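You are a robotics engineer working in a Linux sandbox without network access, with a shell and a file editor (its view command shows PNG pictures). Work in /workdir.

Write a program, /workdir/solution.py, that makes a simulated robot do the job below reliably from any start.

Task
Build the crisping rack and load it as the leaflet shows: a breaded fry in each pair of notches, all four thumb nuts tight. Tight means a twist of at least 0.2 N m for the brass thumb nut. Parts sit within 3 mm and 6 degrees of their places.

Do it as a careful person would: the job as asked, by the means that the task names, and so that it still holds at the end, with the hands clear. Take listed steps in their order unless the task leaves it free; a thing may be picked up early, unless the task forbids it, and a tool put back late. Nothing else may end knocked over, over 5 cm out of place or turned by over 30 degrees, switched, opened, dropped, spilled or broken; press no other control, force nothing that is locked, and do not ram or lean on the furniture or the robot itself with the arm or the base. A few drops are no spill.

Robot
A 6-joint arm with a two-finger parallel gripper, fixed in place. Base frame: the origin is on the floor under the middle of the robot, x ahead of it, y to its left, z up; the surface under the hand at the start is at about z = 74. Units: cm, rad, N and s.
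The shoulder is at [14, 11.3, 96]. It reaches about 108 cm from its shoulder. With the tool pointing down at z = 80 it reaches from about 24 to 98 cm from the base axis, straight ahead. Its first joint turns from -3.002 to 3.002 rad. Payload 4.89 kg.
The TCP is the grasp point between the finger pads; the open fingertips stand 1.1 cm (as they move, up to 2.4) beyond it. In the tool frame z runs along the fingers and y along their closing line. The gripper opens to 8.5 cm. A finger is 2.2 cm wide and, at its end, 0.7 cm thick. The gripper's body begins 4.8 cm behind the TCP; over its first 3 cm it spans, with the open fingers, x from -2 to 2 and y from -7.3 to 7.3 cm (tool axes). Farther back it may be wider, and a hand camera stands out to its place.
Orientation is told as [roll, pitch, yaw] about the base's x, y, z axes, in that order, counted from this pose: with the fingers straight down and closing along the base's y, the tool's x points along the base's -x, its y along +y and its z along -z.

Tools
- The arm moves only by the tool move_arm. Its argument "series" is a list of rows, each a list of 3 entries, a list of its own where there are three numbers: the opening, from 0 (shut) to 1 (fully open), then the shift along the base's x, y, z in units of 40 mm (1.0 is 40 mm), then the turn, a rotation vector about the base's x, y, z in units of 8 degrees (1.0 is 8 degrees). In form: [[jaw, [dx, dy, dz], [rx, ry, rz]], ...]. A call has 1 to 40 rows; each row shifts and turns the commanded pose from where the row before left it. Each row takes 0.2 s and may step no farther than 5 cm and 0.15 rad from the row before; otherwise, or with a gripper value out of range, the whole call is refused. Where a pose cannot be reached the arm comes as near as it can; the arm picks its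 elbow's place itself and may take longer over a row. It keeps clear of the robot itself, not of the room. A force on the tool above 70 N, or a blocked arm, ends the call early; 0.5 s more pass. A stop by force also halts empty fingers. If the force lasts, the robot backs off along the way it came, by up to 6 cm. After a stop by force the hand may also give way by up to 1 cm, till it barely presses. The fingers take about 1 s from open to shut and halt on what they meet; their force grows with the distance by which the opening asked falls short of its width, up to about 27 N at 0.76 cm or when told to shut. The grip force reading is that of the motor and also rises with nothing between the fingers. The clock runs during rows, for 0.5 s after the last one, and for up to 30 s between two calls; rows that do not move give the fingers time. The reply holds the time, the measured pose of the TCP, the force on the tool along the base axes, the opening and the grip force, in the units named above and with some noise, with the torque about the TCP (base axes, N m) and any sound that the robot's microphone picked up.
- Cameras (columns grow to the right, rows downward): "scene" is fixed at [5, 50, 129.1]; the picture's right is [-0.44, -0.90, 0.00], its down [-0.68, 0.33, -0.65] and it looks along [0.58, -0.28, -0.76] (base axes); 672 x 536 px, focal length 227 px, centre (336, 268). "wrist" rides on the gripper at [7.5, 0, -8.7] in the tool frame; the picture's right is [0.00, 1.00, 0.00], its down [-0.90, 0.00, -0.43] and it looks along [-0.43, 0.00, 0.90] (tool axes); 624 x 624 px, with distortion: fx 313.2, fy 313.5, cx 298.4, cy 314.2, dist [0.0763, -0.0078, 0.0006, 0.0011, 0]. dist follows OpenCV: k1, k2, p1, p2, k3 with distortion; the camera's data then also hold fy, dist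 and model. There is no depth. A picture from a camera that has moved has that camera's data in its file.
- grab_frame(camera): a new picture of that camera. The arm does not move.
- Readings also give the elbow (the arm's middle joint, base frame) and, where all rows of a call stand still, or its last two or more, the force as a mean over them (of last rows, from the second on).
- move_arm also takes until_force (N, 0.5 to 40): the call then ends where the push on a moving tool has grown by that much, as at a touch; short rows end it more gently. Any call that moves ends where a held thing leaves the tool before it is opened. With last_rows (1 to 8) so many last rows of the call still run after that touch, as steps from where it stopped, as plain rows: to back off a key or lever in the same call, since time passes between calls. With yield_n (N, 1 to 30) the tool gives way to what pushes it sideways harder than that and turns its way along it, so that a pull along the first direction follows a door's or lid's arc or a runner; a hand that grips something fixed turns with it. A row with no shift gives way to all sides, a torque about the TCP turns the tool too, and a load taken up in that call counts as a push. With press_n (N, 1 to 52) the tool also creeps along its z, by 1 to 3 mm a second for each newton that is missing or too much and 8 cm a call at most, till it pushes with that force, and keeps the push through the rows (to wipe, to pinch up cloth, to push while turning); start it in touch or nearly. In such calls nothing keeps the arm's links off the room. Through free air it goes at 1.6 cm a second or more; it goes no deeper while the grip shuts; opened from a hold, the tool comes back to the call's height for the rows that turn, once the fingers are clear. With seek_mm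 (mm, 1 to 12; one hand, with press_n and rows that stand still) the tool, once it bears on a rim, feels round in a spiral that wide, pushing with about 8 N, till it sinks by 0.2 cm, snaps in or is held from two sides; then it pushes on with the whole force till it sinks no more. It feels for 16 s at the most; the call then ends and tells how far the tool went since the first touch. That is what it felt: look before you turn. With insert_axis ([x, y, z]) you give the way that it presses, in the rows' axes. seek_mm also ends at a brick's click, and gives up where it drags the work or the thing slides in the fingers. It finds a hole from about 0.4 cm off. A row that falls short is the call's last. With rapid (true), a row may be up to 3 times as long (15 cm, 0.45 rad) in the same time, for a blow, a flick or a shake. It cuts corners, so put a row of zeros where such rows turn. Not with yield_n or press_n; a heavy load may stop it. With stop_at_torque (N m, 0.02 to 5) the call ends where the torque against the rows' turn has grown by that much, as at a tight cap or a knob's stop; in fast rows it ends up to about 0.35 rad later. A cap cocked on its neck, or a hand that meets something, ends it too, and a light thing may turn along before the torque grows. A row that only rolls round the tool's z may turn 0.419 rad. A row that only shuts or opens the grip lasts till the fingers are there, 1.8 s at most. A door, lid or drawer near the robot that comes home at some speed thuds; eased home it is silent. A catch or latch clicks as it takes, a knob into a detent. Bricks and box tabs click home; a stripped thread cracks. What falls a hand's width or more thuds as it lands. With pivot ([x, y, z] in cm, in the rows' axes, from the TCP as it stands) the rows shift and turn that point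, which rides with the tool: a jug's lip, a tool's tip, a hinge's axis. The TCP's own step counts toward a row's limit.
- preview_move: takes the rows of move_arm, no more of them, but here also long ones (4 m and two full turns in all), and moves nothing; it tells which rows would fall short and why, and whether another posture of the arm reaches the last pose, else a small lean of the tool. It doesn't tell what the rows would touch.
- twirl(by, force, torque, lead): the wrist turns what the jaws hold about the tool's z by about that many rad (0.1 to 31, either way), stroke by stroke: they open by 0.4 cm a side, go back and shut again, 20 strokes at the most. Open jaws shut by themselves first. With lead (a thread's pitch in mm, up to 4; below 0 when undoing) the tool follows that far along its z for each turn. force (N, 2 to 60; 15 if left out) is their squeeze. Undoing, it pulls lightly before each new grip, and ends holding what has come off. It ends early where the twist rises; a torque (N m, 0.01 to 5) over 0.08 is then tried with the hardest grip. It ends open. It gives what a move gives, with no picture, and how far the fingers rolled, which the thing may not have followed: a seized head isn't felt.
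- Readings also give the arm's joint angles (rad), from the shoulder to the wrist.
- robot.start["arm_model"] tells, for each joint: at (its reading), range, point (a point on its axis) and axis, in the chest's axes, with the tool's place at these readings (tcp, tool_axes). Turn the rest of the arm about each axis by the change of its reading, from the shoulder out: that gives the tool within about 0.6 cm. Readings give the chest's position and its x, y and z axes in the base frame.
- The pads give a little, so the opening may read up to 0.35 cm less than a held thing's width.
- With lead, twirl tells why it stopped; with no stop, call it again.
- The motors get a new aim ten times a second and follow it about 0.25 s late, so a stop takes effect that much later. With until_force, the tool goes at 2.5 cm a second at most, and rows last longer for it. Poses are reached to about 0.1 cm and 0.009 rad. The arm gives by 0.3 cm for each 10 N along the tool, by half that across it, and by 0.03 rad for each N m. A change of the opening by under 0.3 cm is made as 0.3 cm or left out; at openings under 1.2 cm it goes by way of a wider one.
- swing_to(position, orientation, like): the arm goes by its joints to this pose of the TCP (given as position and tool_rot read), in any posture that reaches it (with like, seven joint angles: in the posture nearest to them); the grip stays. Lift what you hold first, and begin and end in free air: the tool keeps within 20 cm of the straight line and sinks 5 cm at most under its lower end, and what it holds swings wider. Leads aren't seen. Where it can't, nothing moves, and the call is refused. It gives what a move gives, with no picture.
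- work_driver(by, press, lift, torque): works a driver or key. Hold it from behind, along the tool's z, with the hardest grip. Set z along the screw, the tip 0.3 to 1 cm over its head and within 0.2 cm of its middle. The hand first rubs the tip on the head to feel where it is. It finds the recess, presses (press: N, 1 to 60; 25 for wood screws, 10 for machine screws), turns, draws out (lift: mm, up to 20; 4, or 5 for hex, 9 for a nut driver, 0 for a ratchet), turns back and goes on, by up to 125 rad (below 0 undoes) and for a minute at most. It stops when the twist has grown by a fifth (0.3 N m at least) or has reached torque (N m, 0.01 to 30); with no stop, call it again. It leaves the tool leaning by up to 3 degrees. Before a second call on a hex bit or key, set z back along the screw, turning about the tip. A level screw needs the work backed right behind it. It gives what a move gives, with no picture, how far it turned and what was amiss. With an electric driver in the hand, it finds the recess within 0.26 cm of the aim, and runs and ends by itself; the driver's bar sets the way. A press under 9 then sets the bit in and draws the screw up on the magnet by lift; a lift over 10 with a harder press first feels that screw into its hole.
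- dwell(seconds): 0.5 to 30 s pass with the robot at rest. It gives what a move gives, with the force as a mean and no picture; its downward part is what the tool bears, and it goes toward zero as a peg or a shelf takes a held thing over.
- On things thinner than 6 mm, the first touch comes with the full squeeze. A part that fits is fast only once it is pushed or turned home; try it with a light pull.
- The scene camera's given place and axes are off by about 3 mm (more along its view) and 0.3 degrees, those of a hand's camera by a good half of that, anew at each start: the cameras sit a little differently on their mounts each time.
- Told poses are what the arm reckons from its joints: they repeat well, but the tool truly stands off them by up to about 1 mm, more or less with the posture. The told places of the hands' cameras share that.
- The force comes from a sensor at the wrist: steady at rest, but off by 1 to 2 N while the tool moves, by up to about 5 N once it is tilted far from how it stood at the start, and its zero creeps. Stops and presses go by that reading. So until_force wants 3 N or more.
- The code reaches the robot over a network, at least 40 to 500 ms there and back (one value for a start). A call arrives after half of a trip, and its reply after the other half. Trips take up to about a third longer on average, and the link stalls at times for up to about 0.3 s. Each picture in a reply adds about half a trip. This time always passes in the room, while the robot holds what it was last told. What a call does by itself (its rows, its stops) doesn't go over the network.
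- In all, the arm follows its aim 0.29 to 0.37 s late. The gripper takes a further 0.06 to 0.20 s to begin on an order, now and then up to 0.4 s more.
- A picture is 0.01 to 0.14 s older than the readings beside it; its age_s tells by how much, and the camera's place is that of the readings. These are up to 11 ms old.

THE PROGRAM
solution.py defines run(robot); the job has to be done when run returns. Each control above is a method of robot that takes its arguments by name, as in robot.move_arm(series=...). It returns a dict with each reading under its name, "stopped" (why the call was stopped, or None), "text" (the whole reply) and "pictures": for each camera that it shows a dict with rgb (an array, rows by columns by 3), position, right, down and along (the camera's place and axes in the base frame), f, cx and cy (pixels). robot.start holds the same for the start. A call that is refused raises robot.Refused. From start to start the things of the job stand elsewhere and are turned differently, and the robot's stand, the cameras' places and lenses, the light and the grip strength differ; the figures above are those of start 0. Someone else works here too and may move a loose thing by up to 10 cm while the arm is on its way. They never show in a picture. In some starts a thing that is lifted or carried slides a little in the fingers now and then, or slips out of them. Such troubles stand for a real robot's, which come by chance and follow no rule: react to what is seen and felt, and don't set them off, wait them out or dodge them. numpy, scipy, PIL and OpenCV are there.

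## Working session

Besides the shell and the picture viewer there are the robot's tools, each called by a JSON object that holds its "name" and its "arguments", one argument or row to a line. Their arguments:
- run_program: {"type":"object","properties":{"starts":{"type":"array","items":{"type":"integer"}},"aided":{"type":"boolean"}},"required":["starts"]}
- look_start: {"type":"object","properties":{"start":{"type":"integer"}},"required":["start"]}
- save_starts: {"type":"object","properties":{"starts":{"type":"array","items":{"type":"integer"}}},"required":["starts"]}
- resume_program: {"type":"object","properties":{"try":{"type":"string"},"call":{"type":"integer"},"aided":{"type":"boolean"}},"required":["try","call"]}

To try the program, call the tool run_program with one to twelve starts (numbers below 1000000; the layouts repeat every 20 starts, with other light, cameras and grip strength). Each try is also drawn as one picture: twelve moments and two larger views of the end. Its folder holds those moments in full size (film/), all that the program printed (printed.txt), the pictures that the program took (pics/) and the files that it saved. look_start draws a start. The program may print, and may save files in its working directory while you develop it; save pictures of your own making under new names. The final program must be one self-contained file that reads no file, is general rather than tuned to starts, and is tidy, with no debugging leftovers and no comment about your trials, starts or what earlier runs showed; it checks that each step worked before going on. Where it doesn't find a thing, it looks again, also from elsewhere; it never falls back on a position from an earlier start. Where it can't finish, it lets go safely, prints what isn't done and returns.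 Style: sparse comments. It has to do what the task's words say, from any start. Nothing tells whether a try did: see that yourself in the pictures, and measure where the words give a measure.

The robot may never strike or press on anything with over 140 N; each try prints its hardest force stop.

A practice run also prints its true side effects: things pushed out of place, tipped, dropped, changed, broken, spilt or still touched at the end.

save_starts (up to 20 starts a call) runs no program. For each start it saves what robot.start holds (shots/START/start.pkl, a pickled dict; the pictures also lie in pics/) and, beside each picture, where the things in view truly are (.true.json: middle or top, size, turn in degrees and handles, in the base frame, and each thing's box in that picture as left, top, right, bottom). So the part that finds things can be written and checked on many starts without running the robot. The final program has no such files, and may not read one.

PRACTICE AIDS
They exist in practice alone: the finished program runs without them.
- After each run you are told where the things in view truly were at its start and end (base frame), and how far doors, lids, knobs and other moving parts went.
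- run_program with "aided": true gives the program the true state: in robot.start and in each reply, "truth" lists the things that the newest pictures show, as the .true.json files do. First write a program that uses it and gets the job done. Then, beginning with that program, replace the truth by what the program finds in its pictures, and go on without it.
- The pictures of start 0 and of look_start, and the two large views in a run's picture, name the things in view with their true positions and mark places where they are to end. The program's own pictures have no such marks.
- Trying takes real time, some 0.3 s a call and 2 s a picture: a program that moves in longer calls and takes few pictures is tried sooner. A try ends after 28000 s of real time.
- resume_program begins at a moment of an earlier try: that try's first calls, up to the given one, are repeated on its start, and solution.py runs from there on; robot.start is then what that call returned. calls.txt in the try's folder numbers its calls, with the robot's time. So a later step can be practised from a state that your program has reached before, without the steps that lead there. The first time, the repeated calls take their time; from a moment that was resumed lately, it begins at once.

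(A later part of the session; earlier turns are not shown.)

```bash
cd /workdir; cat dev/p1_head.py dev/p2a_view.py
```

```text
"""Builds the crisping rack and loads it. Units: cm, rad, N. Poses are 4 x 4 matrices."""
import copy
import itertools

import cv2
import numpy as np
from scipy.spatial import cKDTree
from scipy.spatial.transform import Rotation

TABLE = 74.0
UP = np.array([0.0, 0.0, 1.0])
FINGERS_DOWN = np.diag([-1.0, 1.0, -1.0])
FULL_GAP = 8.5


class Trouble(Exception):
    pass


def pose(p=(0, 0, 0), yaw=0.0, pitch=0.0, roll=0.0):
    T = np.eye(4)
    T[:3, :3] = Rotation.from_euler("xyz", [roll, pitch, yaw]).as_matrix()
    T[:3, 3] = p
    return T


def tool_pose(p, yaw, lean=0.0):
    """The hand camera looks towards yaw; a positive lean points the fingers that way too."""
    T = pose(p, yaw, -lean)
    T[:3, :3] = T[:3, :3] @ FINGERS_DOWN
    return T


def nudge(v):
    T = np.eye(4)
    T[:3, :3] = Rotation.from_rotvec(v[3:]).as_matrix()
    T[:3, 3] = v[:3]
    return T


def shifted(T, d):
    T = T.copy()
    T[:3, 3] += d
    return T


def at_height(T, z):
    return shifted(T, UP * (z - T[2, 3]))


def apply(T, points):
    return np.asarray(points, float) @ T[:3, :3].T + T[:3, 3]


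def inv(T):
    return np.linalg.inv(T)


def unit(v):
    return v / np.maximum(np.linalg.norm(v, axis=-1, keepdims=True), 1e-9)


def heading(a):
    return np.array([np.cos(a), np.sin(a), 0.0])


def wrap(a, period=2 * np.pi):
    return (a + period / 2) % period - period / 2


def yaw_of(T):
    """The turn about the vertical, read from the y axis, which leaning leaves alone."""
    return np.arctan2(-T[0, 1], T[1, 1])


def apart(a, b):
    return float(np.hypot(a[0] - b[0], a[1] - b[1]))


def tip_reach(gap):
    """How far the fingertips stand beyond the TCP."""
    return float(np.interp(gap, [2.5, 3.4, 5.1, 7.0, 8.5], [2.42, 2.36, 2.12, 1.65, 1.12]))


def box(x, y, z):
    return np.array(list(itertools.product(x, y, z)), float)


def ring(radius, z, centre=(0, 0), n=24):
    a = np.arange(n) * 2 * np.pi / n
    return np.stack([centre[0] + radius * np.cos(a), centre[1] + radius * np.sin(a), np.full(n, z)], 1)


def hand_boxes(gap):
    """Fingers, linkage and palm as (x, y, z) ranges in the tool frame."""
    g, tip = gap / 2, tip_reach(gap)
    half = [((-1.1, 1.1), (g, g + 0.75), (tip - 1.0, tip)),
            ((-1.1, 1.1), (g, g + 1.4), (tip - 4.2, tip - 0.6)),
            ((-1.4, 1.4), (g, g + 3.1), (tip - 6.0, tip - 4.2)),
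            ((-2.0, 2.0), (min(g, 2.5), 7.3), (-7.8, tip - 6.0)),
            ((-2.0, 2.0), (0.0, 3.0), (-7.8, -4.8))]
    return half + [(x, (-y[1], -y[0]), z) for x, y, z in half]


LIGHT = np.array([1.0, 1.0, 1.0]) / 3
BLUE = np.array([-1.0, 0.0, 1.0])
RED = np.array([1.0, -1.0, 0.0])
YELLOW = np.array([0.0, 1.0, -1.0])


def camera_pose(picture):
    T = pose(picture["position"])
    axes = np.array([picture["right"], picture["down"], picture["along"]], float).T
    T[:3, :3] = Rotation.from_matrix(axes).as_matrix()
    return T


class View:
    """A white-balanced picture with its camera. Pixels that the hand covers are not free."""

    def __init__(self, picture, tool=None, gap=FULL_GAP, mount=np.eye(4)):
        self.told = camera_pose(picture)
        self.tool = tool
        self.focal = np.array([picture["f"], picture.get("fy", picture["f"])], float)
        self.centre = np.array([picture["cx"], picture["cy"]], float)
        self.dist = np.array(picture.get("dist", np.zeros(5)), float)
        self.remount(mount)
        rgb = np.asarray(picture["rgb"], np.float32)
        self.size = np.array(rgb.shape[1::-1])
        self.free = np.ones(rgb.shape[:2], np.uint8)
        if tool is not None:
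            self.free = self.past([apply(tool, box(*ranges)) for ranges in hand_boxes(gap)]).free
        pixels = rgb[::4, ::4].reshape(-1, 3)
        level = pixels.mean(1)
        grey = pixels[(np.ptp(pixels, axis=1) < 0.3 * level) & (level > 55) & (level < 235)]
        if len(grey) > 500:
            rgb = rgb / np.median(grey / grey.mean(1, keepdims=True), axis=0)
        self.rgb = cv2.GaussianBlur(rgb, (0, 0), 0.7)

    def past(self, solids):
        """This view, less the pixels that these convex solids cover."""
        view, free = copy.copy(self), np.ones_like(self.free)
        for corners in solids:
            cv2.fillConvexPoly(free, cv2.convexHull(self.project(corners).clip(-2000, 2000).astype(np.int32)), 0)
        view.free = self.free & cv2.erode(free, np.ones((3, 3), np.uint8))
        return view

    def remount(self, mount):
        self.pose = self.told @ mount
        self.eye = self.pose[:3, 3]

    def project(self, points):
        q = (np.asarray(points, float) - self.eye) @ self.pose[:3, :3]
        depth = np.maximum(q[..., 2], 1e-3)
        x, y = (q[..., 0] / depth).clip(-2.5, 2.5), (q[..., 1] / depth).clip(-2.5, 2.5)
        k1, k2, p1, p2, k3 = self.dist
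        r = x * x + y * y
        near = np.minimum(r, 3.0)
        gain = 1 + near * (k1 + near * (k2 + near * k3))
        bent = np.stack([x * gain + 2 * p1 * x * y + p2 * (r + 2 * x * x),
                         y * gain + 2 * p2 * x * y + p1 * (r + 2 * y * y)], -1)
        return bent * self.focal + self.centre

    def scale(self, point):
        """Pixels to the centimetre there."""
        return self.focal[0] / np.linalg.norm(np.asarray(point) - self.eye, axis=-1)

    def rays(self, pixels):
        flat = (np.asarray(pixels, float).reshape(-1, 1, 2) - self.centre) / self.focal
        straight = cv2.undistortPoints(flat, np.eye(3), self.dist).reshape(-1, 2)
        return unit(np.c_[straight, np.ones(len(straight))] @ self.pose[:3, :3].T)

    def hit(self, pixels, z):
        d = self.rays(pixels)
        return self.eye + d * ((z - self.eye[2]) / np.minimum(d[:, 2], -1e-3))[:, None]

    def sample(self, pixels, image=None):
        flat = pixels.reshape(len(pixels), -1, 2).astype(np.float32)
        image = self.rgb if image is None else image
        got = cv2.remap(image, flat[..., 0], flat[..., 1], cv2.INTER_LINEAR, borderMode=cv2.BORDER_REPLICATE)
        return got.reshape(pixels.shape[:-1] + image.shape[2:])

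    def shows(self, pixels):
        inside = ((pixels >= 2) & (pixels <= self.size - 3)).all(-1)
        return inside & (self.sample(pixels, self.free) > 0)

    def plan(self, centre, z, width, cell):
        """The plane at height z as seen from straight above, and where it is in view."""
        steps = np.arange(-width / 2, width / 2, cell)
        points = np.stack(np.broadcast_arrays(centre[0] + steps[None], centre[1] + steps[:, None], z), -1)
        pixels = self.project(points)
        return points, self.sample(pixels), self.shows(pixels)


def tint(rgb, cue):
    return rgb @ cue / (2 * rgb @ LIGHT + 30)


def fall(*cues):
    """An edge test: one of these cues is higher inside."""
    def test(inner, outer):
        return np.max([(inner - outer) @ c for c in cues], 0) / ((inner + outer) @ LIGHT + 30).mean(1, keepdims=True)
    return test


def fade(cue):
    """An edge test that shade doesn't fool: the tint is stronger inside."""
    return lambda inner, outer: tint(inner, cue) - tint(outer, cue)


class Outline:
    """The border of a convex patch or solid, with the test and the least contrast that mark it in a picture."""

    def __init__(self, corners, test, contrast, samples, keep=None, rough=0.05):
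        self.corners, self.test, self.contrast = corners, test, contrast
        self.samples, self.keep, self.rough = samples, keep, rough

    def trace(self, view, T):
        """Points on the border as this view has it, with its direction there, in the thing's frame."""
        rays = apply(T, self.corners) - view.eye
        flat = rays[:, :2] / np.maximum(-rays[:, 2:], 0.5)
        order = cv2.convexHull((1000 * flat).astype(np.float32), returnPoints=False)[:, 0]
        order = np.r_[order, order[0]]
        run = np.r_[0, np.cumsum(np.linalg.norm(np.diff(flat[order], axis=0), axis=1))]
        at = np.interp((np.arange(self.samples) + 0.5) / self.samples * run[-1], run, np.arange(len(run)))
        k = np.minimum(at.astype(int), len(order) - 2)
        sides = np.diff(self.corners[order], axis=0)[k]
        points = self.corners[order[k]] + sides * (at - k)[:, None]
        wanted = self.keep(points, apply(inv(T), view.eye)) if self.keep else slice(None)
        return points[wanted], unit(sides)[wanted]


class Edges:
    """Where a view has the outlines of a thing, searched across them from its supposed pose."""

    def __init__(self, view, outlines, T, reach):
        self.view = view
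        steps = np.arange(-np.ceil(reach) - 2, np.ceil(reach) + 3)
        found = []
        for outline in outlines:
            points, along = outline.trace(view, T)
            if not len(points):
                continue
            at = view.project(apply(T, points))
            tangent = unit(view.project(apply(T, points + 0.02 * along)) - at)
            normal = np.stack([-tangent[:, 1], tangent[:, 0]], 1)
            lines = at[:, None] + steps[None, :, None] * normal[:, None]
            colours = view.sample(lines)
            slope = outline.test(colours[:, :-2], colours[:, 2:]) / outline.contrast
            inner = slope[:, 1:-1]
            peak = (inner >= slope[:, :-2]) & (inner >= slope[:, 2:])
            merit = peak * np.tanh(inner.clip(0) / 3) / (1 + (steps[2:-2] / (0.7 * reach)) ** 2)
            k, row = merit.argmax(1), np.arange(len(at))
            a, b, c = slope[row, k], slope[row, k + 1], slope[row, k + 2]
            offset = steps[k + 2] + (0.5 * (a - c) / np.minimum(a - 2 * b + c, -1e-6)).clip(-0.5, 0.5)
            clear = view.shows(lines)
            seen = clear[:, len(steps) // 2] & clear[row, k + 1] & clear[row, k + 3]
            weight = (merit[row, k] > 0) * (b - 0.4).clip(0, 1)
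            rough = np.full(len(at), max(0.9, outline.rough * view.scale(T[:3, 3])))
            found.append(np.c_[points, normal, (at * normal).sum(1) + offset, weight, rough][seen])
        found = np.concatenate(found) if found else np.zeros((0, 8))
        self.points, self.normals = found[:, :3], found[:, 3:5]
        self.lines, self.weights, self.rough = found[:, 5:].T

    def misses(self, T):
        return (self.view.project(apply(T, self.points)) * self.normals).sum(1) - self.lines

    def support(self, T):
        return float(self.weights @ (np.abs(self.misses(T)) < self.rough)), len(self.weights)


def settle(misses, edges, x, spread, slack):
    """Robust least squares from x, with a prior of that spread about zero."""
    weights, rough = np.concatenate([(e.weights, e.rough) for e in edges], axis=1)
    loose = np.flatnonzero(spread)
    x, prior = x.copy(), 1 / spread[loose] ** 2
    r = misses(x)
    J = np.stack([misses(x + 1e-4 * np.eye(len(x))[k]) - r for k in loose], 1) / 1e-4
    step = np.zeros(len(loose))
    for tolerance in (slack, slack, slack / 2, slack / 2, slack / 3):
        w = weights / (1 + ((r + J @ step) / np.maximum(tolerance, rough)) ** 2) ** 2
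        step = -np.linalg.solve((J.T * w) @ J + np.diag(prior), (J.T * w) @ r + prior * x[loose])
    x[loose] += step
    return x


def fit(views, outlines, guess, spread, reach):
    """The pose that lays the outlines on the pictures' edges, the share of them found there and the share in view."""
    x, spread = np.zeros(6), np.asarray(spread, float)
    for share in (1.0, 0.6, 0.3, 0.0):
        T = guess @ nudge(x)
        pixels = [max(2.0, max(share * reach, outlines[0].rough) * view.scale(T[:3, 3])) for view in views]
        edges = [Edges(view, outlines, T, n) for view, n in zip(views, pixels)]
        x = settle(lambda v: np.concatenate([e.misses(guess @ nudge(v)) for e in edges]), edges, x, spread, max(pixels))
    T = guess @ nudge(x)
    found, seen = np.sum([e.support(T) for e in edges], axis=0)
    return T, found / max(seen, 1), seen / len(views) / sum(len(o.trace(views[0], T)[0]) for o in outlines)
```

```bash
cd /workdir; cat dev/p2b_parts.py dev/p2c_find.py
```

```text
POSTS = list(itertools.product((-11.5, 11.5), (-3.6, 3.6)))
POST_TOP = 11.3
NOTCHES = (-6.6, -2.2, 2.2, 6.6)


def pan_outlines():
    tube = [[su * (12.81 + r * np.cos(t)), sv * (6.81 + r * np.sin(t)), 1.6 + 0.25 * np.sin(e)]
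            for su, sv in itertools.product((-1, 1), repeat=2) for t in np.linspace(0, np.pi / 2, 7)
            for e in np.linspace(-1.2, 1.2, 9) for r in [1.45 + 0.25 * np.cos(e)]]
    return [Outline(np.array(tube), fall(BLUE), 0.04, 240, keep)
            for keep in (lambda P, eye: np.abs(P[:, 0]) < 13.9, lambda P, eye: np.abs(P[:, 0]) >= 13.9)]


def rail_outlines():
    def lead_in(c):
        def open_above(P, eye):
            exit_at = P[:, 0] + 0.4 * (eye[0] - P[:, 0]) / (eye[2] - P[:, 2])
            return (np.abs(P[:, 1]) < 0.65) & (np.abs(exit_at - c) < 1.3)
        return Outline(box((c - 1.05, c + 1.05), (-0.7, 0.7), [0.5]), fall(LIGHT, -LIGHT), 0.015, 20, open_above)

    ends = [-10.55] + [c + d for c in NOTCHES for d in (-1.42, 1.42)] + [10.55]
    outlines = [lead_in(c) for c in NOTCHES]
    for span in zip(ends[::2], ends[1::2]):
        outlines.append(Outline(box(span, (-0.7, 0.7), [0.9]), fall(LIGHT, -LIGHT), 0.015, 20,
                                lambda P, eye: np.abs(P[:, 0]) < 10.3))
    for u in (-11.5, 11.5):
        outlines.append(Outline(ring(1.05, 0.9, (u, 0)), fall(LIGHT, -LIGHT), 0.015, 20,
                                lambda P, eye: np.abs(P[:, 0]) > 10.8))
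        outlines.append(Outline(ring(0.36, 0.76, (u, 0)), fall(-LIGHT), 0.05, 16))
    return outlines


class NotchSides(Outline):
    """The borders of the notches' sides, which are duller than a rail's level faces."""

    def __init__(self):
        super().__init__(None, fall(-LIGHT), 0.02, 6)

    def trace(self, view, T):
        u, _, z = apply(inv(T), view.eye)
        borders = []
        for c, side in itertools.product(NOTCHES, (-1, 1)):
            behind = side * (u - c) - 1.05
            if behind < 0.65 * z:
                low = -0.1 if behind < 0 else 0.5
                borders += [(c + 1.42 * side, 0.9, side), (c + 1.05 * side, low, -side)]
        across = np.linspace(-0.5, 0.5, self.samples)
        return (np.array([(x, y, h) for x, h, _ in borders for y in across]),
                np.array([(0.0, way, 0.0) for _, _, way in borders for _ in across]))


def barrel(radius, height):
    return np.r_[ring(radius, -height / 2), ring(radius, height / 2)]


def fry_corners():
    section = np.array([(0.83, 0.61), (0.55, 0.89), (-0.55, 0.89), (-0.83, 0.61)])
    section = np.r_[section, -section]
    return np.concatenate([np.c_[np.full(8, side * x), size * section]
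                           for side in (-1, 1) for x, size in ((5.06, 1.0), (5.47, 0.69))])


PAN = pan_outlines()
RAIL = rail_outlines()
HELD_RAIL = [NotchSides(), Outline(box((-10.5, 10.5), (-0.7, 0.7), [0.9]), fall(LIGHT, -LIGHT), 0.015, 80,
                                   lambda P, eye: (np.abs(np.abs(np.abs(P[:, 0]) - 4.4) - 2.2) > 1.5) & (P[:, 0] * eye[0] > 0))]
SPACER = [Outline(barrel(0.93, 4.0), fade(RED), 0.03, 40, rough=0.08),
          Outline(ring(0.95, 2.0), fall(RED, LIGHT), 0.025, 36),
          Outline(ring(0.38, 1.88), fall(-LIGHT), 0.04, 16, rough=0.08)]
FALLEN_SPACER = [Outline(barrel(0.93, 4.0)[:, ::-1], fade(RED), 0.03, 60, rough=0.1)]
NUT = [Outline(ring(1.38, 0.78), fall(YELLOW, LIGHT), 0.025, 48, rough=0.07),
       Outline(ring(0.31, 0.78), fall(-LIGHT), 0.04, 24)]
FRY = [Outline(fry_corners(), fade(YELLOW), 0.02, 60, lambda P, eye: np.abs(P[:, 0]) < 4.7, 0.13),
       Outline(fry_corners(), fade(YELLOW), 0.02, 300, lambda P, eye: np.abs(P[:, 0]) > 4.9, 0.13)]
FLAT = np.array([0.6, 0.6, 0, 0, 0, 0.1])


def calibrate(views, pan):
    """The hand camera's error on its mount, and the pan's pose, from views of the pan's rim."""
    mount_error, arm_error = [0.15, 0.15, 0.25] + [0.003] * 3, [0.03] * 3 + [0.0006] * 3
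    spread = np.array(mount_error + [0.5, 0.5, 0, 0, 0, 0.03] + arm_error * len(views))
    x = np.zeros(len(spread))

    def misses(y):
        for view, own in zip(views, y[12:].reshape(-1, 6)):
            view.remount(nudge(y[:6] + own))
        return np.concatenate([e.misses(pan @ nudge(y[6:12])) for e in edges])

    for reach in (7, 4, 2, 2):
        edges = [Edges(view, PAN, pan @ nudge(x[6:12]), reach) for view in views]
        x = settle(misses, edges, x, spread, reach)
    weights = np.concatenate([e.weights for e in edges])
    return nudge(x[:6]), pan @ nudge(x[6:12]), weights @ (np.abs(misses(x)) < 0.9) / max(len(weights), 1)


def blobs(mask, points, least, most):
    """The places that each connected patch of a plan covers, for areas in this range (cm2)."""
    cell = apart(points[0, 0], points[0, 1])
    count, labels, stats, _ = cv2.connectedComponentsWithStats(mask.astype(np.uint8))
    for k in range(1, count):
        x, y, w, h, area = stats[k]
        if least <= area * cell ** 2 <= most:
            yield points[y:y + h, x:x + w][labels[y:y + h, x:x + w] == k]


def oblong(points):
    """Middle, direction of the long side, length and width."""
    middle, (a, b), angle = cv2.minAreaRect(points[:, :2].astype(np.float32))
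    return np.array(middle), np.radians(angle + 90 * (b > a)), max(a, b), min(a, b)


def ground(view, z, cell):
    """A plan of what lies below the hand camera; for the scene camera, of all that the arm reaches."""
    if view.tool is None:
        return view.plan((20, 0), z, 190, cell)
    return view.plan(view.hit([view.centre - (0, 30)], z)[0], z, min(3.0 * (view.eye[2] - z), 110.0), cell)


def find_pan(view):
    """Looks for a blue oblong of the pan's size with no blue just round it."""
    cell = 0.5
    points, rgb, shown = ground(view, TABLE + 1.6, cell)
    blue = (shown * np.where(tint(rgb, BLUE) > 0.08, 1, -1)).astype(np.float32)
    grid = np.stack(np.meshgrid(*[np.arange(-37, 38) * cell] * 2, [0.0]), -1)[:, :, 0]
    guesses = []
    for yaw in np.arange(0, np.pi, 0.08):
        outside = (np.abs(apply(pose(yaw=-yaw), grid)[..., :2]) - (14.5, 8.5)).max(-1)
        band = np.where(np.abs(outside) < 1.2, -np.sign(outside), 0)
        score = cv2.filter2D(blue, -1, (band - band.mean()).astype(np.float32), borderType=cv2.BORDER_CONSTANT)
        best = np.unravel_index(score.argmax(), score.shape)
        guesses.append((score[best], at_height(pose(points[best], yaw), TABLE)))
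    guesses.sort(key=lambda g: -g[0])
    fits = [fit([view], PAN, T, [1, 1, 0, 0, 0, 0.1], 1.2) for _, T in guesses[:6]]
    T, support, seen = max(fits, key=lambda f: f[1] * f[2])
    return T if support > 0.55 and support * seen > 0.42 else None


def holes(view, z):
    """Dark spots with a lighter ring round them."""
    points, rgb, shown = ground(view, z, 0.1)
    light = cv2.GaussianBlur((rgb @ LIGHT).astype(np.float32), (0, 0), 1.0) + 10
    hoop = np.zeros((15, 15), np.uint8)
    cv2.circle(hoop, (7, 7), 7, 1)
    depth = cv2.erode(light, hoop) / light * cv2.erode(shown.astype(np.uint8), hoop)
    peaks = (depth > 1.2) & (depth == cv2.dilate(depth, np.ones((11, 11))))
    return points[peaks][np.argsort(-depth[peaks])[:40]]


def colour_at(view, T, points, cue):
    rgb = view.sample(view.project(apply(T, points)))
    return float(np.median(tint(rgb, cue))), float(np.median(rgb @ LIGHT))


def find_rails(view, floor):
    for a, b in itertools.combinations(holes(view, floor + 1.7), 2):
        if abs(apart(a, b) - 23) < 0.7:
            d = b - a
            guess = at_height(pose((a + b) / 2, np.arctan2(d[1], d[0])), floor + 0.9)
            T, support, seen = fit([view], RAIL, guess, FLAT, 0.25)
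            if support > 0.72 and seen > 0.6:
                yield T, support


def find_nuts(view, floor):
    for p in holes(view, floor + 1.56):
        T, support, seen = fit([view], NUT, at_height(pose(p), floor + 0.78), FLAT * [1, 1, 0, 0, 0, 0], 0.25)
        yellow, light = colour_at(view, T, ring(1.2, 0.78), YELLOW)
        if support > 0.8 and seen > 0.7 and (yellow > 0.08 or light > 200):
            yield T, support


def red_patches(view, z):
    points, rgb, shown = ground(view, z, 0.15)
    return blobs(shown & (tint(rgb, RED) > 0.12) & (tint(rgb, RED) > 1.3 * tint(rgb, YELLOW)), points, 1.0, 18)


def find_spacers(view, floor):
    for patch in red_patches(view, floor + 2.0):
        middle = oblong(patch)[0]
        T, support, seen = fit([view], SPACER, pose([*middle, floor + 2.0]), FLAT * [1, 1, 0, 0, 0, 0], 0.5)
        if support > 0.68 and seen > 0.7:
            yield T, support


def find_fallen_spacers(view, floor):
    for patch in red_patches(view, floor + 0.95):
        middle, yaw, _, _ = oblong(patch)
        T, support, seen = max((fit([view], FALLEN_SPACER, pose([*middle, floor + 0.95], yaw + turn), FLAT, 0.5)
                                for turn in (-0.4, 0, 0.4)), key=lambda f: f[1])
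        if support > 0.7 and seen > 0.8:
            yield T, support


def find_fries(view, floor):
    points, rgb, shown = ground(view, floor + 0.95, 0.15)
    mask = cv2.morphologyEx((shown & (tint(rgb, YELLOW) > 0.06)).astype(np.uint8), cv2.MORPH_OPEN, np.ones((5, 5)))
    for patch in blobs(mask, points, 10, 55):
        middle, yaw, length, breadth = oblong(patch)
        if 9 < length < 14.5 and breadth < 4.5:
            T, support, seen = fit([view], FRY, pose([*middle, floor + 0.9], yaw), FLAT, 0.5)
            if support > 0.62 and seen > 0.8:
                yield T, support


def triangulate(views):
    """Places of the features that two of these views share."""
    sift, seen = cv2.SIFT_create(1500, contrastThreshold=0.025), []
    for view in views:
        spots, marks = sift.detectAndCompute((view.rgb @ LIGHT).clip(0, 255).astype(np.uint8), view.free)
        if len(spots) > 2:
            seen.append((view.eye, view.rays([s.pt for s in spots]), marks))
    places = [np.zeros((0, 3))]
    for (a, rays_a, marks_a), (b, rays_b, marks_b) in itertools.combinations(seen, 2):
        matches = cv2.BFMatcher().knnMatch(marks_a, marks_b, 2)
        pairs = [(m.queryIdx, m.trainIdx) for m, other in matches if m.distance < 0.8 * other.distance]
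        i, j = np.array(pairs, int).reshape(-1, 2).T
        u, w = rays_a[i], rays_b[j]
        n = np.cross(u, w)
        sine = np.linalg.norm(n, axis=1) + 1e-6
        s = (np.cross(b - a, w) * n).sum(1) / sine ** 2
        places.append((a + u * s[:, None])[(sine > 0.14) & (s > 8) & (np.abs(n @ (b - a)) < 0.003 * s * sine)])
    return np.concatenate(places)


class Leaflet:
    """The board that leans on the table, as a wedge. Its frame has x along its foot and y behind it."""
    WIDTH, HEIGHT = 42.0, 30.5

    def __init__(self, points, views):
        middle = points.mean(0)
        normal = np.linalg.svd(points - middle, full_matrices=False)[2][2]
        normal *= np.sign(normal[2])
        self.front = unit(normal * [1, 1, 0])
        self.lean = np.arcsin(normal[2])
        foot = middle + (self.front * np.tan(self.lean) - UP) * (middle[2] - TABLE)
        self.frame = pose(foot, np.arctan2(self.front[0], -self.front[1]))
        top, depth = self.HEIGHT * np.cos(self.lean), self.HEIGHT * np.sin(self.lean)
        self.ends = self.find_ends(apply(inv(self.frame), points)[:, 0], np.array([0, depth, top]), views)
        face = [(x, s * depth, s * top) for x in np.linspace(*self.ends, 40) for s in np.linspace(0, 1, 24)]
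        sides = [(x, y, s * top) for x in self.ends for s in np.linspace(0, 1, 18) for y in np.arange(s * depth, depth + 8, 1.5)]
        self.points = apply(self.frame, face + sides)

    def find_ends(self, along, side, views):
        """Where the white face gives way to what is behind it; failing that, as far out as it could."""
        least, most = np.sort([along.max() - self.WIDTH, along.min()])
        starts = np.arange(least - 2, most + 2, 0.2)
        edge = np.linspace(0.03, 0.97, 30)[:, None] * side + starts[:, None, None] * [1, 0, 0]
        score = np.zeros(len(starts))
        for view, (x, out) in itertools.product(views, ((0, -0.35), (self.WIDTH, 0.35))):
            a, b = (view.project(apply(self.frame, edge + (x + d, 0, 0))) for d in (-out, out))
            inner, outer = view.sample(a) @ LIGHT, view.sample(b) @ LIGHT
            score += (((inner - outer) / (inner + outer + 30)).clip(-0.1, 0.2) * view.shows(a) * view.shows(b)).sum(1)
        if score.max() > 4:
            least = most = starts[score.argmax()]
        return least - 0.2, most + self.WIDTH + 0.2

    def hides(self, p):
        x, y, z = apply(inv(self.frame), p)
        return self.ends[0] + 3 < x < self.ends[1] - 3 and y > 0


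def find_leaflet(views):
    points = triangulate(views)
    points = points[points[:, 2] > TABLE + 2]
    if len(points) < 40:
        return None
    trios = points[np.random.default_rng(0).integers(len(points), size=(400, 3))]
    normals = unit(np.cross(trios[:, 1] - trios[:, 0], trios[:, 2] - trios[:, 0]))
    on = np.abs(((points - trios[:, :1]) * normals[:, None]).sum(-1)) < 0.3
    on &= (np.abs(np.abs(normals[:, 2:]) - 0.5) < 0.25)
    best = on[on.sum(1).argmax()]
    return Leaflet(points[best], views) if best.sum() >= 30 else None
```

```bash
cd /workdir; cat dev/p3_arm.py; sed -n 1,330p dev/p4_job.py
```

```text
class Arm:
    """Turns poses into rows, and keeps track of the commanded pose."""

    def __init__(self, robot):
        self.robot = robot
        self.reply = robot.start
        model = robot.start["arm_model"]
        joints, axes = np.array(model["point"]), np.array(model["axis"])
        self.hub = joints[0] + robot.start["chest position"]
        self.side = abs((joints[5] - joints[0]) @ axes[1])
        flat = joints - np.outer(joints @ axes[1], axes[1])
        self.span = np.linalg.norm(flat[3] - flat[1]) + np.linalg.norm(flat[4] - flat[3])
        self.link = abs((joints[6] - joints[5]) @ axes[5])
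        self.stem = abs((model["tcp"] - joints[5]) @ axes[6])
        self.opening = self.gap
        self.forget()

    @property
    def gap(self):
        return self.reply["finger_gap"]

    @property
    def measured(self):
        roll, pitch, yaw = self.reply["tool_rot"]
        T = pose(self.reply["position"], yaw, pitch, roll)
        T[:3, :3] = T[:3, :3] @ FINGERS_DOWN
        return T

    @property
    def dropped(self):
        return "left the tool" in (self.reply["stopped"] or "")

    def forget(self):
        self.aim = self.measured
        self.agreed = 1

    def polar(self, p):
        d = np.asarray(p)[:2] - self.hub[:2]
        return np.hypot(*d), np.arctan2(d[1], d[0])

    def swing(self, T):
        """The first joint's angle at this pose, and the wrist's place."""
        wrist = T[:3, 3] - T[:3, 2] * self.stem
        r, azimuth = self.polar(wrist)
        return azimuth - np.arcsin(min(1.0, self.side / max(r, 1e-6))), wrist

    def roll(self, T):
        return wrap(yaw_of(T) - self.swing(T)[0])

    def joints(self, T):
        """Where the two middle joints of the wrist and the forearm's end are at this pose."""
        turn, wrist = self.swing(T)
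        across = heading(turn + np.pi / 2)
        knuckle = wrist - self.link * unit(np.cross(T[:3, 2], across))
        return np.array([wrist, knuckle, knuckle - self.side * across])

    def slack(self, T):
        """How far inside its reach the arm is at this pose; below zero it is outside."""
        wrist, _, forearm = self.joints(T)
        return min(self.span - 1.5 - np.linalg.norm(forearm - self.hub), self.polar(T[:3, 3])[0] - 27.5,
                   self.polar(wrist)[0] - 27.5, 20.0 * (2.95 - abs(self.roll(T))))

    def between(self, A, B, shares):
        """Poses on the way from A to B, which curves round the shoulder and turns as the last joint allows."""
        turn = self.roll(B) - self.roll(A) + wrap(self.swing(B)[0] - self.swing(A)[0])
        a, b = (pose(yaw=-yaw_of(T))[:3, :3] @ T[:3, :3] for T in (A, B))
        tilt = Rotation.from_matrix(b @ a.T).as_rotvec()
        start, end = (np.array([*self.polar(T[:3, 3]), T[2, 3] - self.hub[2]]) for T in (A, B))
        way = []
        for s in shares:
            radius, azimuth, z = start + s * (end - start)
            T = pose(self.hub + radius * heading(azimuth) + z * UP, yaw_of(A) + s * turn)
            T[:3, :3] = T[:3, :3] @ Rotation.from_rotvec(s * tilt).as_matrix() @ a
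            way.append(T)
        return way, np.linalg.norm((end - start) * (1, max(start[0], end[0]), 1)), abs(turn) + np.linalg.norm(tilt)

    def leg(self, A, B, step):
        _, length, turn = self.between(A, B, [])
        rows = max(length / step, turn / 0.13)
        if rows <= 2 or step < 1:
            n = max(1, int(np.ceil(rows)))
            return self.between(A, B, np.arange(1, n + 1) / n)[0]
        pace = np.array([0.4] + [1.0] * int(np.ceil(rows - 0.8)) + [0.4])
        return self.between(A, B, np.cumsum(pace) / pace.sum())[0]

    def series(self, start, way):
        rows = []
        for A, B in zip([start] + way, way):
            turn = Rotation.from_matrix(B[:3, :3] @ A[:3, :3].T).as_rotvec()
            rows.append([min(1.0, self.opening / FULL_GAP), ((B[:3, 3] - A[:3, 3]) / 4).tolist(),
                         (turn / np.radians(8)).tolist()])
        return rows

    def move(self, *goals, step=4.0, opening=None, rest=0, **options):
        """Goes through the goals; tells whether it got to the last."""
        if opening is not None:
            self.opening = opening
        way = []
        for goal in goals:
            way += self.leg(way[-1] if way else self.aim, goal, step)
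        way += [way[-1] if way else self.aim] * rest
        for k in range(0, len(way), 40):
            part = way[k:k + 40]
            start = self.aim
            self.reply = self.robot.move_arm(series=self.series(start, part), **options)
            miss = self.measured[:3, 3] - part[-1][:3, 3]
            twist = Rotation.from_matrix(self.measured[:3, :3] @ part[-1][:3, :3].T).as_rotvec()
            stopped = self.reply["stopped"]
            if stopped and "on the row's line" in stopped and len(goals) == 1:
                line = unit(part[-1][:3, 3] - start[:3, 3])
                self.aim = shifted(part[-1], line * (miss @ line))
                return False
            if stopped or "short" in self.reply["text"] or np.linalg.norm(miss) > 0.8 or np.linalg.norm(twist) > 0.05:
                self.forget()
                return False
            self.aim = part[-1]
            if not options and np.linalg.norm(miss) < 0.3 and goals:
                # Readings scatter about the commanded pose, so their running mean tells it.
                self.agreed = min(self.agreed + 1, 8)
                self.aim = shifted(self.aim, miss / self.agreed)
                self.aim[:3, :3] = Rotation.from_rotvec(twist / self.agreed).as_matrix() @ self.aim[:3, :3]
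        return True

    def grip(self, opening):
        self.move(opening=opening, rest=3)
        return self.gap

    def twirl(self, **options):
        """Tells how far the fingers rolled, and whether the twist stopped them."""
        self.reply = self.robot.twirl(force=15.0, **options)
        self.forget()
        self.opening = self.gap
        return abs(self.reply.get("fingers rolled", 0.0)), "rose" in (self.reply["stopped"] or "")


class Kind:
    """A sort of part: its half sizes, width at the grip, opening to ask for, and fingertips' height over its foot."""

    def __init__(self, name, outlines, finder, half, width, squeeze, toe, floor=TABLE,
                 leans=((0,), (0.15, -0.15), (0.3, -0.3), (0.45, -0.45), (0.6, -0.6))):
        self.name, self.outlines, self.finder, self.half = name, outlines, finder, np.array(half)
        self.width, self.squeeze, self.toe, self.floor, self.leans = width, squeeze, toe, floor, leans
        self.round = half[0] == half[1]
        if self.round:
            self.skin = np.concatenate([ring(half[0], z, n=12) for z in np.linspace(-half[2], half[2], 5)])
        else:
            self.skin = box(np.linspace(-half[0], half[0], int(3 * half[0])), (-width / 2, width / 2), (-half[2], half[2]))


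RAILS = Kind("rail", RAIL, find_rails, (12.55, 1.05, 0.9), 1.4, 0.0, 0.3)
FRIES = Kind("fry", FRY, find_fries, (5.5, 0.9, 0.9), 1.8, 1.66, 0.35, TABLE + 0.4)
SPACERS = Kind("spacer", SPACER, find_spacers, (0.95, 0.95, 2.0), 1.9, 0.0, 1.4)
NUTS = Kind("thumb nut", NUT, find_nuts, (1.4, 1.4, 0.78), 2.8, 0.0, 0.35)
FALLEN_SPACERS = Kind("fallen spacer", FALLEN_SPACER, find_fallen_spacers, (2.0, 0.95, 0.95), 1.9, 0.0, 0.25,
                      leans=((0.62, -0.95),))

# The leaflet's steps, each with its places in the pan's frame.
STEPS = [("lower rails", RAILS, [pose((0, v, 3.1)) for v in (-3.6, 3.6)]),
         ("lower fries", FRIES, [pose((u, 0, 3.9), np.pi / 2) for u in NOTCHES]),
         ("spacers", SPACERS, [pose((u, v, 6.0)) for u, v in POSTS]),
         ("upper rails", RAILS, [pose((0, v, 8.9)) for v in (-3.6, 3.6)]),
         ("thumb nuts", NUTS, [pose((u, v, 10.58)) for u, v in POSTS]),
         ("upper fries", FRIES, [pose((u, 0, 9.7), np.pi / 2) for u in NOTCHES])]
CRUISE = TABLE + POST_TOP + 1.2
PAN_SKIN = np.concatenate([box(np.linspace(-14.5, 14.5, 40), (-8.5, 8.5), [1.85]),
                           box((-14.5, 14.5), np.linspace(-8.5, 8.5, 24), [1.85])]
                          + [ring(0.3, z, post, 4) for post in POSTS for z in np.linspace(2, POST_TOP, 14)])
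UPPER_HAND = [((-4, 4), (-4, 4), (-20, -7.3)), ((-2, 2), (-7.3, 7.3), (-11, -7.8)), ((0, 10), (-3, 3), (-13, -7.3))]
UPPER_CORNERS = np.concatenate([box(*ranges) for ranges in UPPER_HAND])


class Thing:
    def __init__(self, kind, T):
        self.kind, self.T, self.sightings, self.misses = kind, T, 1, 0

    @property
    def place(self):
        return self.T[:3, 3]


def box_distance(points, boxes):
    low, high = np.array(boxes, float).transpose(2, 0, 1)
    outside = np.maximum(low - points[:, None], points[:, None] - high)
    distance = np.linalg.norm(outside.clip(0), axis=2) + outside.max(2).clip(None, 0)
    return distance.min(initial=20.0)


def grasp_pose(kind, T, yaw, lean):
    z = T[2, 3] - kind.half[2] + kind.toe + tip_reach(0) * np.cos(lean) + 1.1 * abs(np.sin(lean))
    return tool_pose(at_height(T, z)[:3, 3] - 1.4 * np.sin(lean) * heading(yaw), yaw, lean)


def lean_of(T):
    return np.arcsin(T[:3, 2] @ heading(yaw_of(T)))


def best_fit(view, outlines, guess, offsets, spread, reach):
    """The best of the fits from several starts about the guess, with a liking for those near it."""
    def merit(found):
        change = inv(guess) @ found[0] - np.eye(4)
        return found[1] - 0.08 * (np.linalg.norm(change[:3, 3]) + 2 * np.linalg.norm(change[:3, :3]))
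    return max((fit([view], outlines, guess @ offset, spread, reach) for offset in offsets), key=merit)


class Job:
    def __init__(self, robot):
        self.robot = robot
        self.arm = Arm(robot)
        self.camera = inv(self.arm.measured) @ camera_pose(robot.start["pictures"]["wrist"])
        self.mount = np.eye(4)
        self.pan = self.leaflet = None
        self.loose, self.built = [], []
        self.kind = self.held = self.origin = None

    # Seeing

    def look(self):
        picture = self.robot.grab_frame(camera="wrist")["pictures"]["wrist"]
        return View(picture, camera_pose(picture) @ inv(self.camera), self.arm.gap, self.mount)

    def look_from(self, azimuth, radius, z, turn=0.0):
        spot = at_height(pose(self.arm.hub + max(radius, 41.0) * heading(azimuth)), z)[:3, 3]
        self.travel(self.within_reach(tool_pose(spot, azimuth + turn)), None if self.kind else FULL_GAP)
        return self.look()

    def look_down_on(self, T, height, yaws):
        """A view with the camera nearly over this place."""
        poses = [tool_pose(T[:3, 3] + height * UP + 5.5 * heading(yaw), yaw) for yaw in yaws]
        self.travel(self.within_reach(min(poses, key=lambda P: abs(self.arm.roll(P)) - 2 * min(self.room(P), 2.0))))
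        return self.look()

    def spot_pan(self):
        """Finds the pan, and gives the view of it from above."""
        guess = find_pan(View(self.robot.grab_frame(camera="scene")["pictures"]["scene"]))
        spots = [self.arm.polar(T[:3, 3]) for T in (guess, self.pan, self.arm.aim) if T is not None]
        spots += [(55.0, spots[0][1] + turn) for turn in (0.45, -0.45, 0.9, -0.9)]
        for radius, azimuth in spots:
            view = self.look_from(azimuth, radius + 6 * bool(self.built), TABLE + 34)
            found = find_pan(view)
            if found is not None:
                if self.pan is not None and abs(wrap(yaw_of(found) - yaw_of(self.pan))) > np.pi / 2:
                    found = found @ pose(yaw=np.pi)
                self.pan = found
                return view
        raise Trouble("the pan isn't to be seen")

    def survey(self):
        for _ in range(3):
            views = [self.spot_pan()]
            r, a = self.arm.polar(self.pan[:3, 3])
            views += [self.look_from(a, r, TABLE + z, turn) for z, turn in ((29, 1.57), (30, 2.6), (29, -1.9), (19, 0))]
            views += [self.look_from(a + side, r + out, TABLE + 34)
                      for side, out in ((-0.4, 10), (-0.4, -10), (0.42, -12), (0.42, 10))]
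            self.mount, self.pan, agreed = calibrate(views, self.pan)
            if agreed > 0.8:
                break
        else:
            raise Trouble("the views of the pan don't agree")
        self.leaflet = find_leaflet(views)
        for view in views:
            self.take_stock(view)

    def behind_rack(self, view, p):
        way = apply(inv(self.pan), p + np.linspace(0, 1, 40)[:, None] * (view.eye - p))
        top = max([slot[2, 3] + 1 for _, slot in self.built], default=2.0)
        return bool((np.abs(way) < (14, 8, top)).all(1).any())

    def take_stock(self, view, extra=()):
        """Notes the loose parts in this view; gives those that it saw."""
        seen = []
        for kind in (RAILS, FRIES, SPACERS, NUTS, *extra):
            for T, _ in kind.finder(view, kind.floor):
                if self.behind_rack(view, T[:3, 3]) or (self.leaflet and self.leaflet.hides(T[:3, 3])):
                    continue
                if any(apart(t.place, T[:3, 3]) < 1.6 + (kind is FALLEN_SPACERS) for t in seen):
                    continue
                thing = next((t for t in self.loose if t.kind is kind and apart(t.place, T[:3, 3]) < 1.6), None)
                if thing is None:
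                    thing = Thing(kind, T)
                    self.loose.append(thing)
                else:
                    thing.T, thing.sightings = T, thing.sightings + 1
                seen.append(thing)
        return seen

    def search(self, kind, everywhere=True):
        """Looks round the hand, then over the table, till a part of this kind turns up that wasn't known."""
        r, a = self.arm.polar(self.pan[:3, 3])
        here, towards = self.arm.polar(self.arm.aim[:3, 3])
        spots = [(towards, here + 3, TABLE + 24, 0.0), (towards, here, TABLE + 30, 2.4)]
        if everywhere:
            spots += [(a + side, r + out, TABLE + 33, turn) for turn in (0.0, 1.5, -1.5)
                      for side, out in ((0.42, 10), (0.42, -18), (0, -22), (-0.4, -18), (-0.4, 12), (0, 0))]
        fallen = [FALLEN_SPACERS] * (kind is SPACERS)
        for spot in spots:
            known = list(self.loose)
            for thing in self.take_stock(self.look_from(*spot), fallen):
                if thing.kind in (kind, *fallen) and thing not in known:
                    return True
        return False

    def follow_pan(self, view):
        """Measures the pan anew; tells whether its sides and its ends are both about where they were."""
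        solids = [apply(self.pan @ slot, kind.skin) for kind, slot in self.built]
        view = view.past(solids + ([apply(view.tool @ self.held, self.kind.skin)] if self.kind else []))
        T, _, _ = fit([view], PAN, self.pan, [0.3, 0.3, 0, 0, 0, 0.02], 0.6)
        for outline, least in zip(PAN, (20, 0)):
            found, seen = Edges(view, [outline], T, 2).support(T)
            if found < max(least, 0.45 * seen - 2):
                return False
        self.pan = T
        return True

    def see_held(self, view):
        """Measures the held part anew, as it may have slid; tells whether it is still in the fingers."""
        slides = [pose((x, 0, z), pitch=pitch) for x in np.linspace(-1.2, 1.2, 9) for z in (0, -0.35, -0.7)
                  for pitch in ((0,) if self.kind is NUTS else (0, -0.08, 0.08, -0.17, 0.17))]
        spread = [0.2, 0.1, 0.15, 0.002, 0.03, 0 if self.kind.round else 0.005]
        outlines = HELD_RAIL if self.kind is RAILS else self.kind.outlines
        T, support, _ = best_fit(view, outlines, view.tool @ self.held, slides, spread, 0.2)
        if support > 0.5:
            self.held = inv(view.tool) @ T
        return support > 0.5

    def seated(self, view, kind, slot):
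        """Whether this view shows the part in its place, and its pose if it shows it at all."""
        self.follow_pan(view)
        goal = self.pan @ slot
        if kind is FRIES:
            spread, play, least = [0.4, 0.2, 0, 0, 0, 0.03], 0.21, 0.62
        else:
            spread, play, least = [0.1, 0.1, 0.4, 0, 0, 0], 0.35, 0.5
        T, support, _ = fit([view], kind.outlines, goal, spread, 0.5)
        if support < least:
            offsets = [pose((0, 0, z)) for z in np.arange(0, POST_TOP + 1 - slot[2, 3], 0.5)]
            if kind is FRIES:
                offsets = [pose((x, y, 0), yaw) for x in np.arange(-3, 3.1, 0.75) for y in (-1.2, 0, 1.2) for yaw in (-0.2, 0, 0.2)]
            T, support, _ = best_fit(view, kind.outlines, goal, offsets, spread, 0.5)
        if support < least:
            return False, None
        return np.linalg.norm(T[:3, 3] - goal[:3, 3]) < play and abs(wrap(yaw_of(T) - yaw_of(goal))) < 0.08, T

    # Moving

    def obstacles(self, without=None):
        points = [apply(self.pan, PAN_SKIN)] + [apply(self.pan @ slot, kind.skin) for kind, slot in self.built]
        points += [apply(t.T, t.kind.skin) for t in self.loose if t is not without]
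        return np.concatenate(points + ([self.leaflet.points] if self.leaflet else []))

    def clearance(self, T, gap, points):
        """How far the hand and the wrist stay from these points and, above the fingers, from the table."""
        near, joints = apply(inv(T), points), self.arm.joints(T)
        return min(box_distance(near[(np.abs(near[:, :2]) < 14).all(1)], hand_boxes(gap) + UPPER_HAND),
                   np.linalg.norm(points - joints[:, None], axis=2).min() - 6.0,
                   joints[:, 2].min() - TABLE - 7.0, apply(T, UPPER_CORNERS)[:, 2].min() - TABLE)

    def room(self, T):
        """How far the arm, the hand and its load stay from the leaflet."""
        if self.leaflet is None:
            return 20.0
        room = self.clearance(T, self.arm.opening, self.leaflet.points)
        if self.kind:
            load = apply(inv(T @ self.held), self.leaflet.points)
            room = min(room, box_distance(load, [np.outer(self.kind.half, (-1, 1))]))
        return room

    def within_reach(self, T, slack=0.4):
        for _ in range(60):
            radius, azimuth = self.arm.polar(T[:3, 3])
            if self.arm.slack(T) >= slack or 42 < radius < 45:
                break
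            T = shifted(T, heading(azimuth) * np.sign(43 - radius))
        return T

    def raised(self, T):
        """This pose, lifted till the hand and its load pass over the posts."""
        corners = [box(*ranges) for ranges in hand_boxes(self.arm.opening)] + [UPPER_CORNERS]
        if self.kind:
            corners.append(apply(self.held, self.kind.skin))
        return shifted(T, UP * max(0.0, CRUISE - apply(T, np.concatenate(corners))[:, 2].min()))

    def rise(self):
        start = self.arm.aim
        top = self.raised(start)
        if top[2, 3] - start[2, 3] > 0.4:
            way = [top] if self.arm.slack(top) > 0 else [shifted(start, 4 * UP), self.within_reach(top)]
            self.arm.move(*way, step=2.0)

    def travel(self, goal, opening=None):
        self.rise()
        if self.kind and self.arm.dropped:
            return
        start, ways = self.arm.aim, []
        front = self.leaflet.front if self.leaflet else np.zeros(3)
        for a, b in sorted(itertools.product((0, 6, 12, 20), repeat=2), key=sum):
            way = [shifted(start, a * front)] * (a > 0) + [shifted(goal, b * front)] * (b > 0) + [goal]
            poses = [T for A, B in zip([start] + way, way) for T in self.arm.between(A, B, np.linspace(0.1, 1, 10))[0]]
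            ways.append((min(min(map(self.room, poses)), 2.5 + 10 * min(map(self.arm.slack, poses))), way))
            if ways[-1][0] > min(2.5, self.room(start), self.room(goal)) - 0.1:
                break
        self.arm.move(*max(ways, key=lambda w: w[0])[1], step=3.5, opening=opening, rest=1)

    def lower(self, goal, force):
        """Goes to the goal by feel; tells how far short of it the hand was stopped."""
        if self.arm.move(goal, step=0.5, until_force=force):
            return 0.0
        return self.arm.measured[2, 3] - goal[2, 3]

    # Handling

    def turns_for(self, kind, held, goal, points, count=4):
        """Turns about the vertical with which a part held this way can be set at the goal, with their costs."""
        options = []
        for turn in np.linspace(0, 2 * np.pi, count if kind.round else 2, endpoint=False):
            T = goal @ pose(yaw=turn) @ inv(held)
            clear = self.clearance(T, kind.width + 1.0, points)
            if min(self.arm.slack(T), self.arm.slack(at_height(T, CRUISE + 4.5))) > 0 and clear > 0.1:
                sideways = kind.round and abs(np.cos(turn)) > 0.5
                options.append((0.3 * abs(self.arm.roll(T)) + sideways + 2 * max(0, 0.6 - clear), turn))
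        return sorted(options)

    def grasp_for(self, thing, slot):
        """The cost, pose and opening of the best grasp that also serves at this place, or None."""
        kind = thing.kind
        points = self.obstacles(thing)
        yaws = np.arange(24) * np.pi / 12 if kind.round else yaw_of(thing.T) + np.array([0, np.pi])
        for leans in kind.leans:
            options, turns = [], {}
            for lean, yaw in itertools.product(leans, yaws):
                T = grasp_pose(kind, thing.T, yaw, lean)
                if min(self.arm.slack(T), self.arm.slack(shifted(T, 4.5 * UP))) < 0.2:
                    continue
                if lean not in turns:
                    held = inv(T) @ pose(thing.place, yaw)
                    turns[lean] = [(0, 0)] if slot is None else self.turns_for(kind, held, self.pan @ slot, points)
                for gap in (kind.width + 1.5, kind.width + 0.8) if turns[lean] else ():
                    clear = self.clearance(T, gap, points)
                    if clear > 0.1:
                        cost = 8 * abs(lean) + 0.4 * abs(self.arm.roll(T)) + 3 * max(0, 1.2 - clear) - 1.8 * gap
                        options.append((cost + turns[lean][0][0], T, gap))
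            if options:
                return min(options, key=lambda o: o[0])
        return None

    def choose(self, kind, slots):
        options = []
        for thing in self.loose:
            for slot in slots if thing.kind is kind else ():
                grasp = self.grasp_for(thing, slot)
                if grasp:
                    doubt = (thing.sightings < 2) + 5 * thing.misses
                    options.append((grasp[0] + 0.03 * apart(thing.place, self.pan[:3, 3]) + doubt, thing, slot))
                    break
        return min(options, key=lambda o: o[0])[1:] if options else (None, None)

    def let_go(self):
        self.arm.grip(self.kind.width + 1.0)
        self.kind = self.held = None

    def close_in(self, thing, slot):
        """Hovers over the part and measures it from there; gives the grasp, or None if it has gone."""
        kind = thing.kind
        grasp = self.grasp_for(thing, slot)
```

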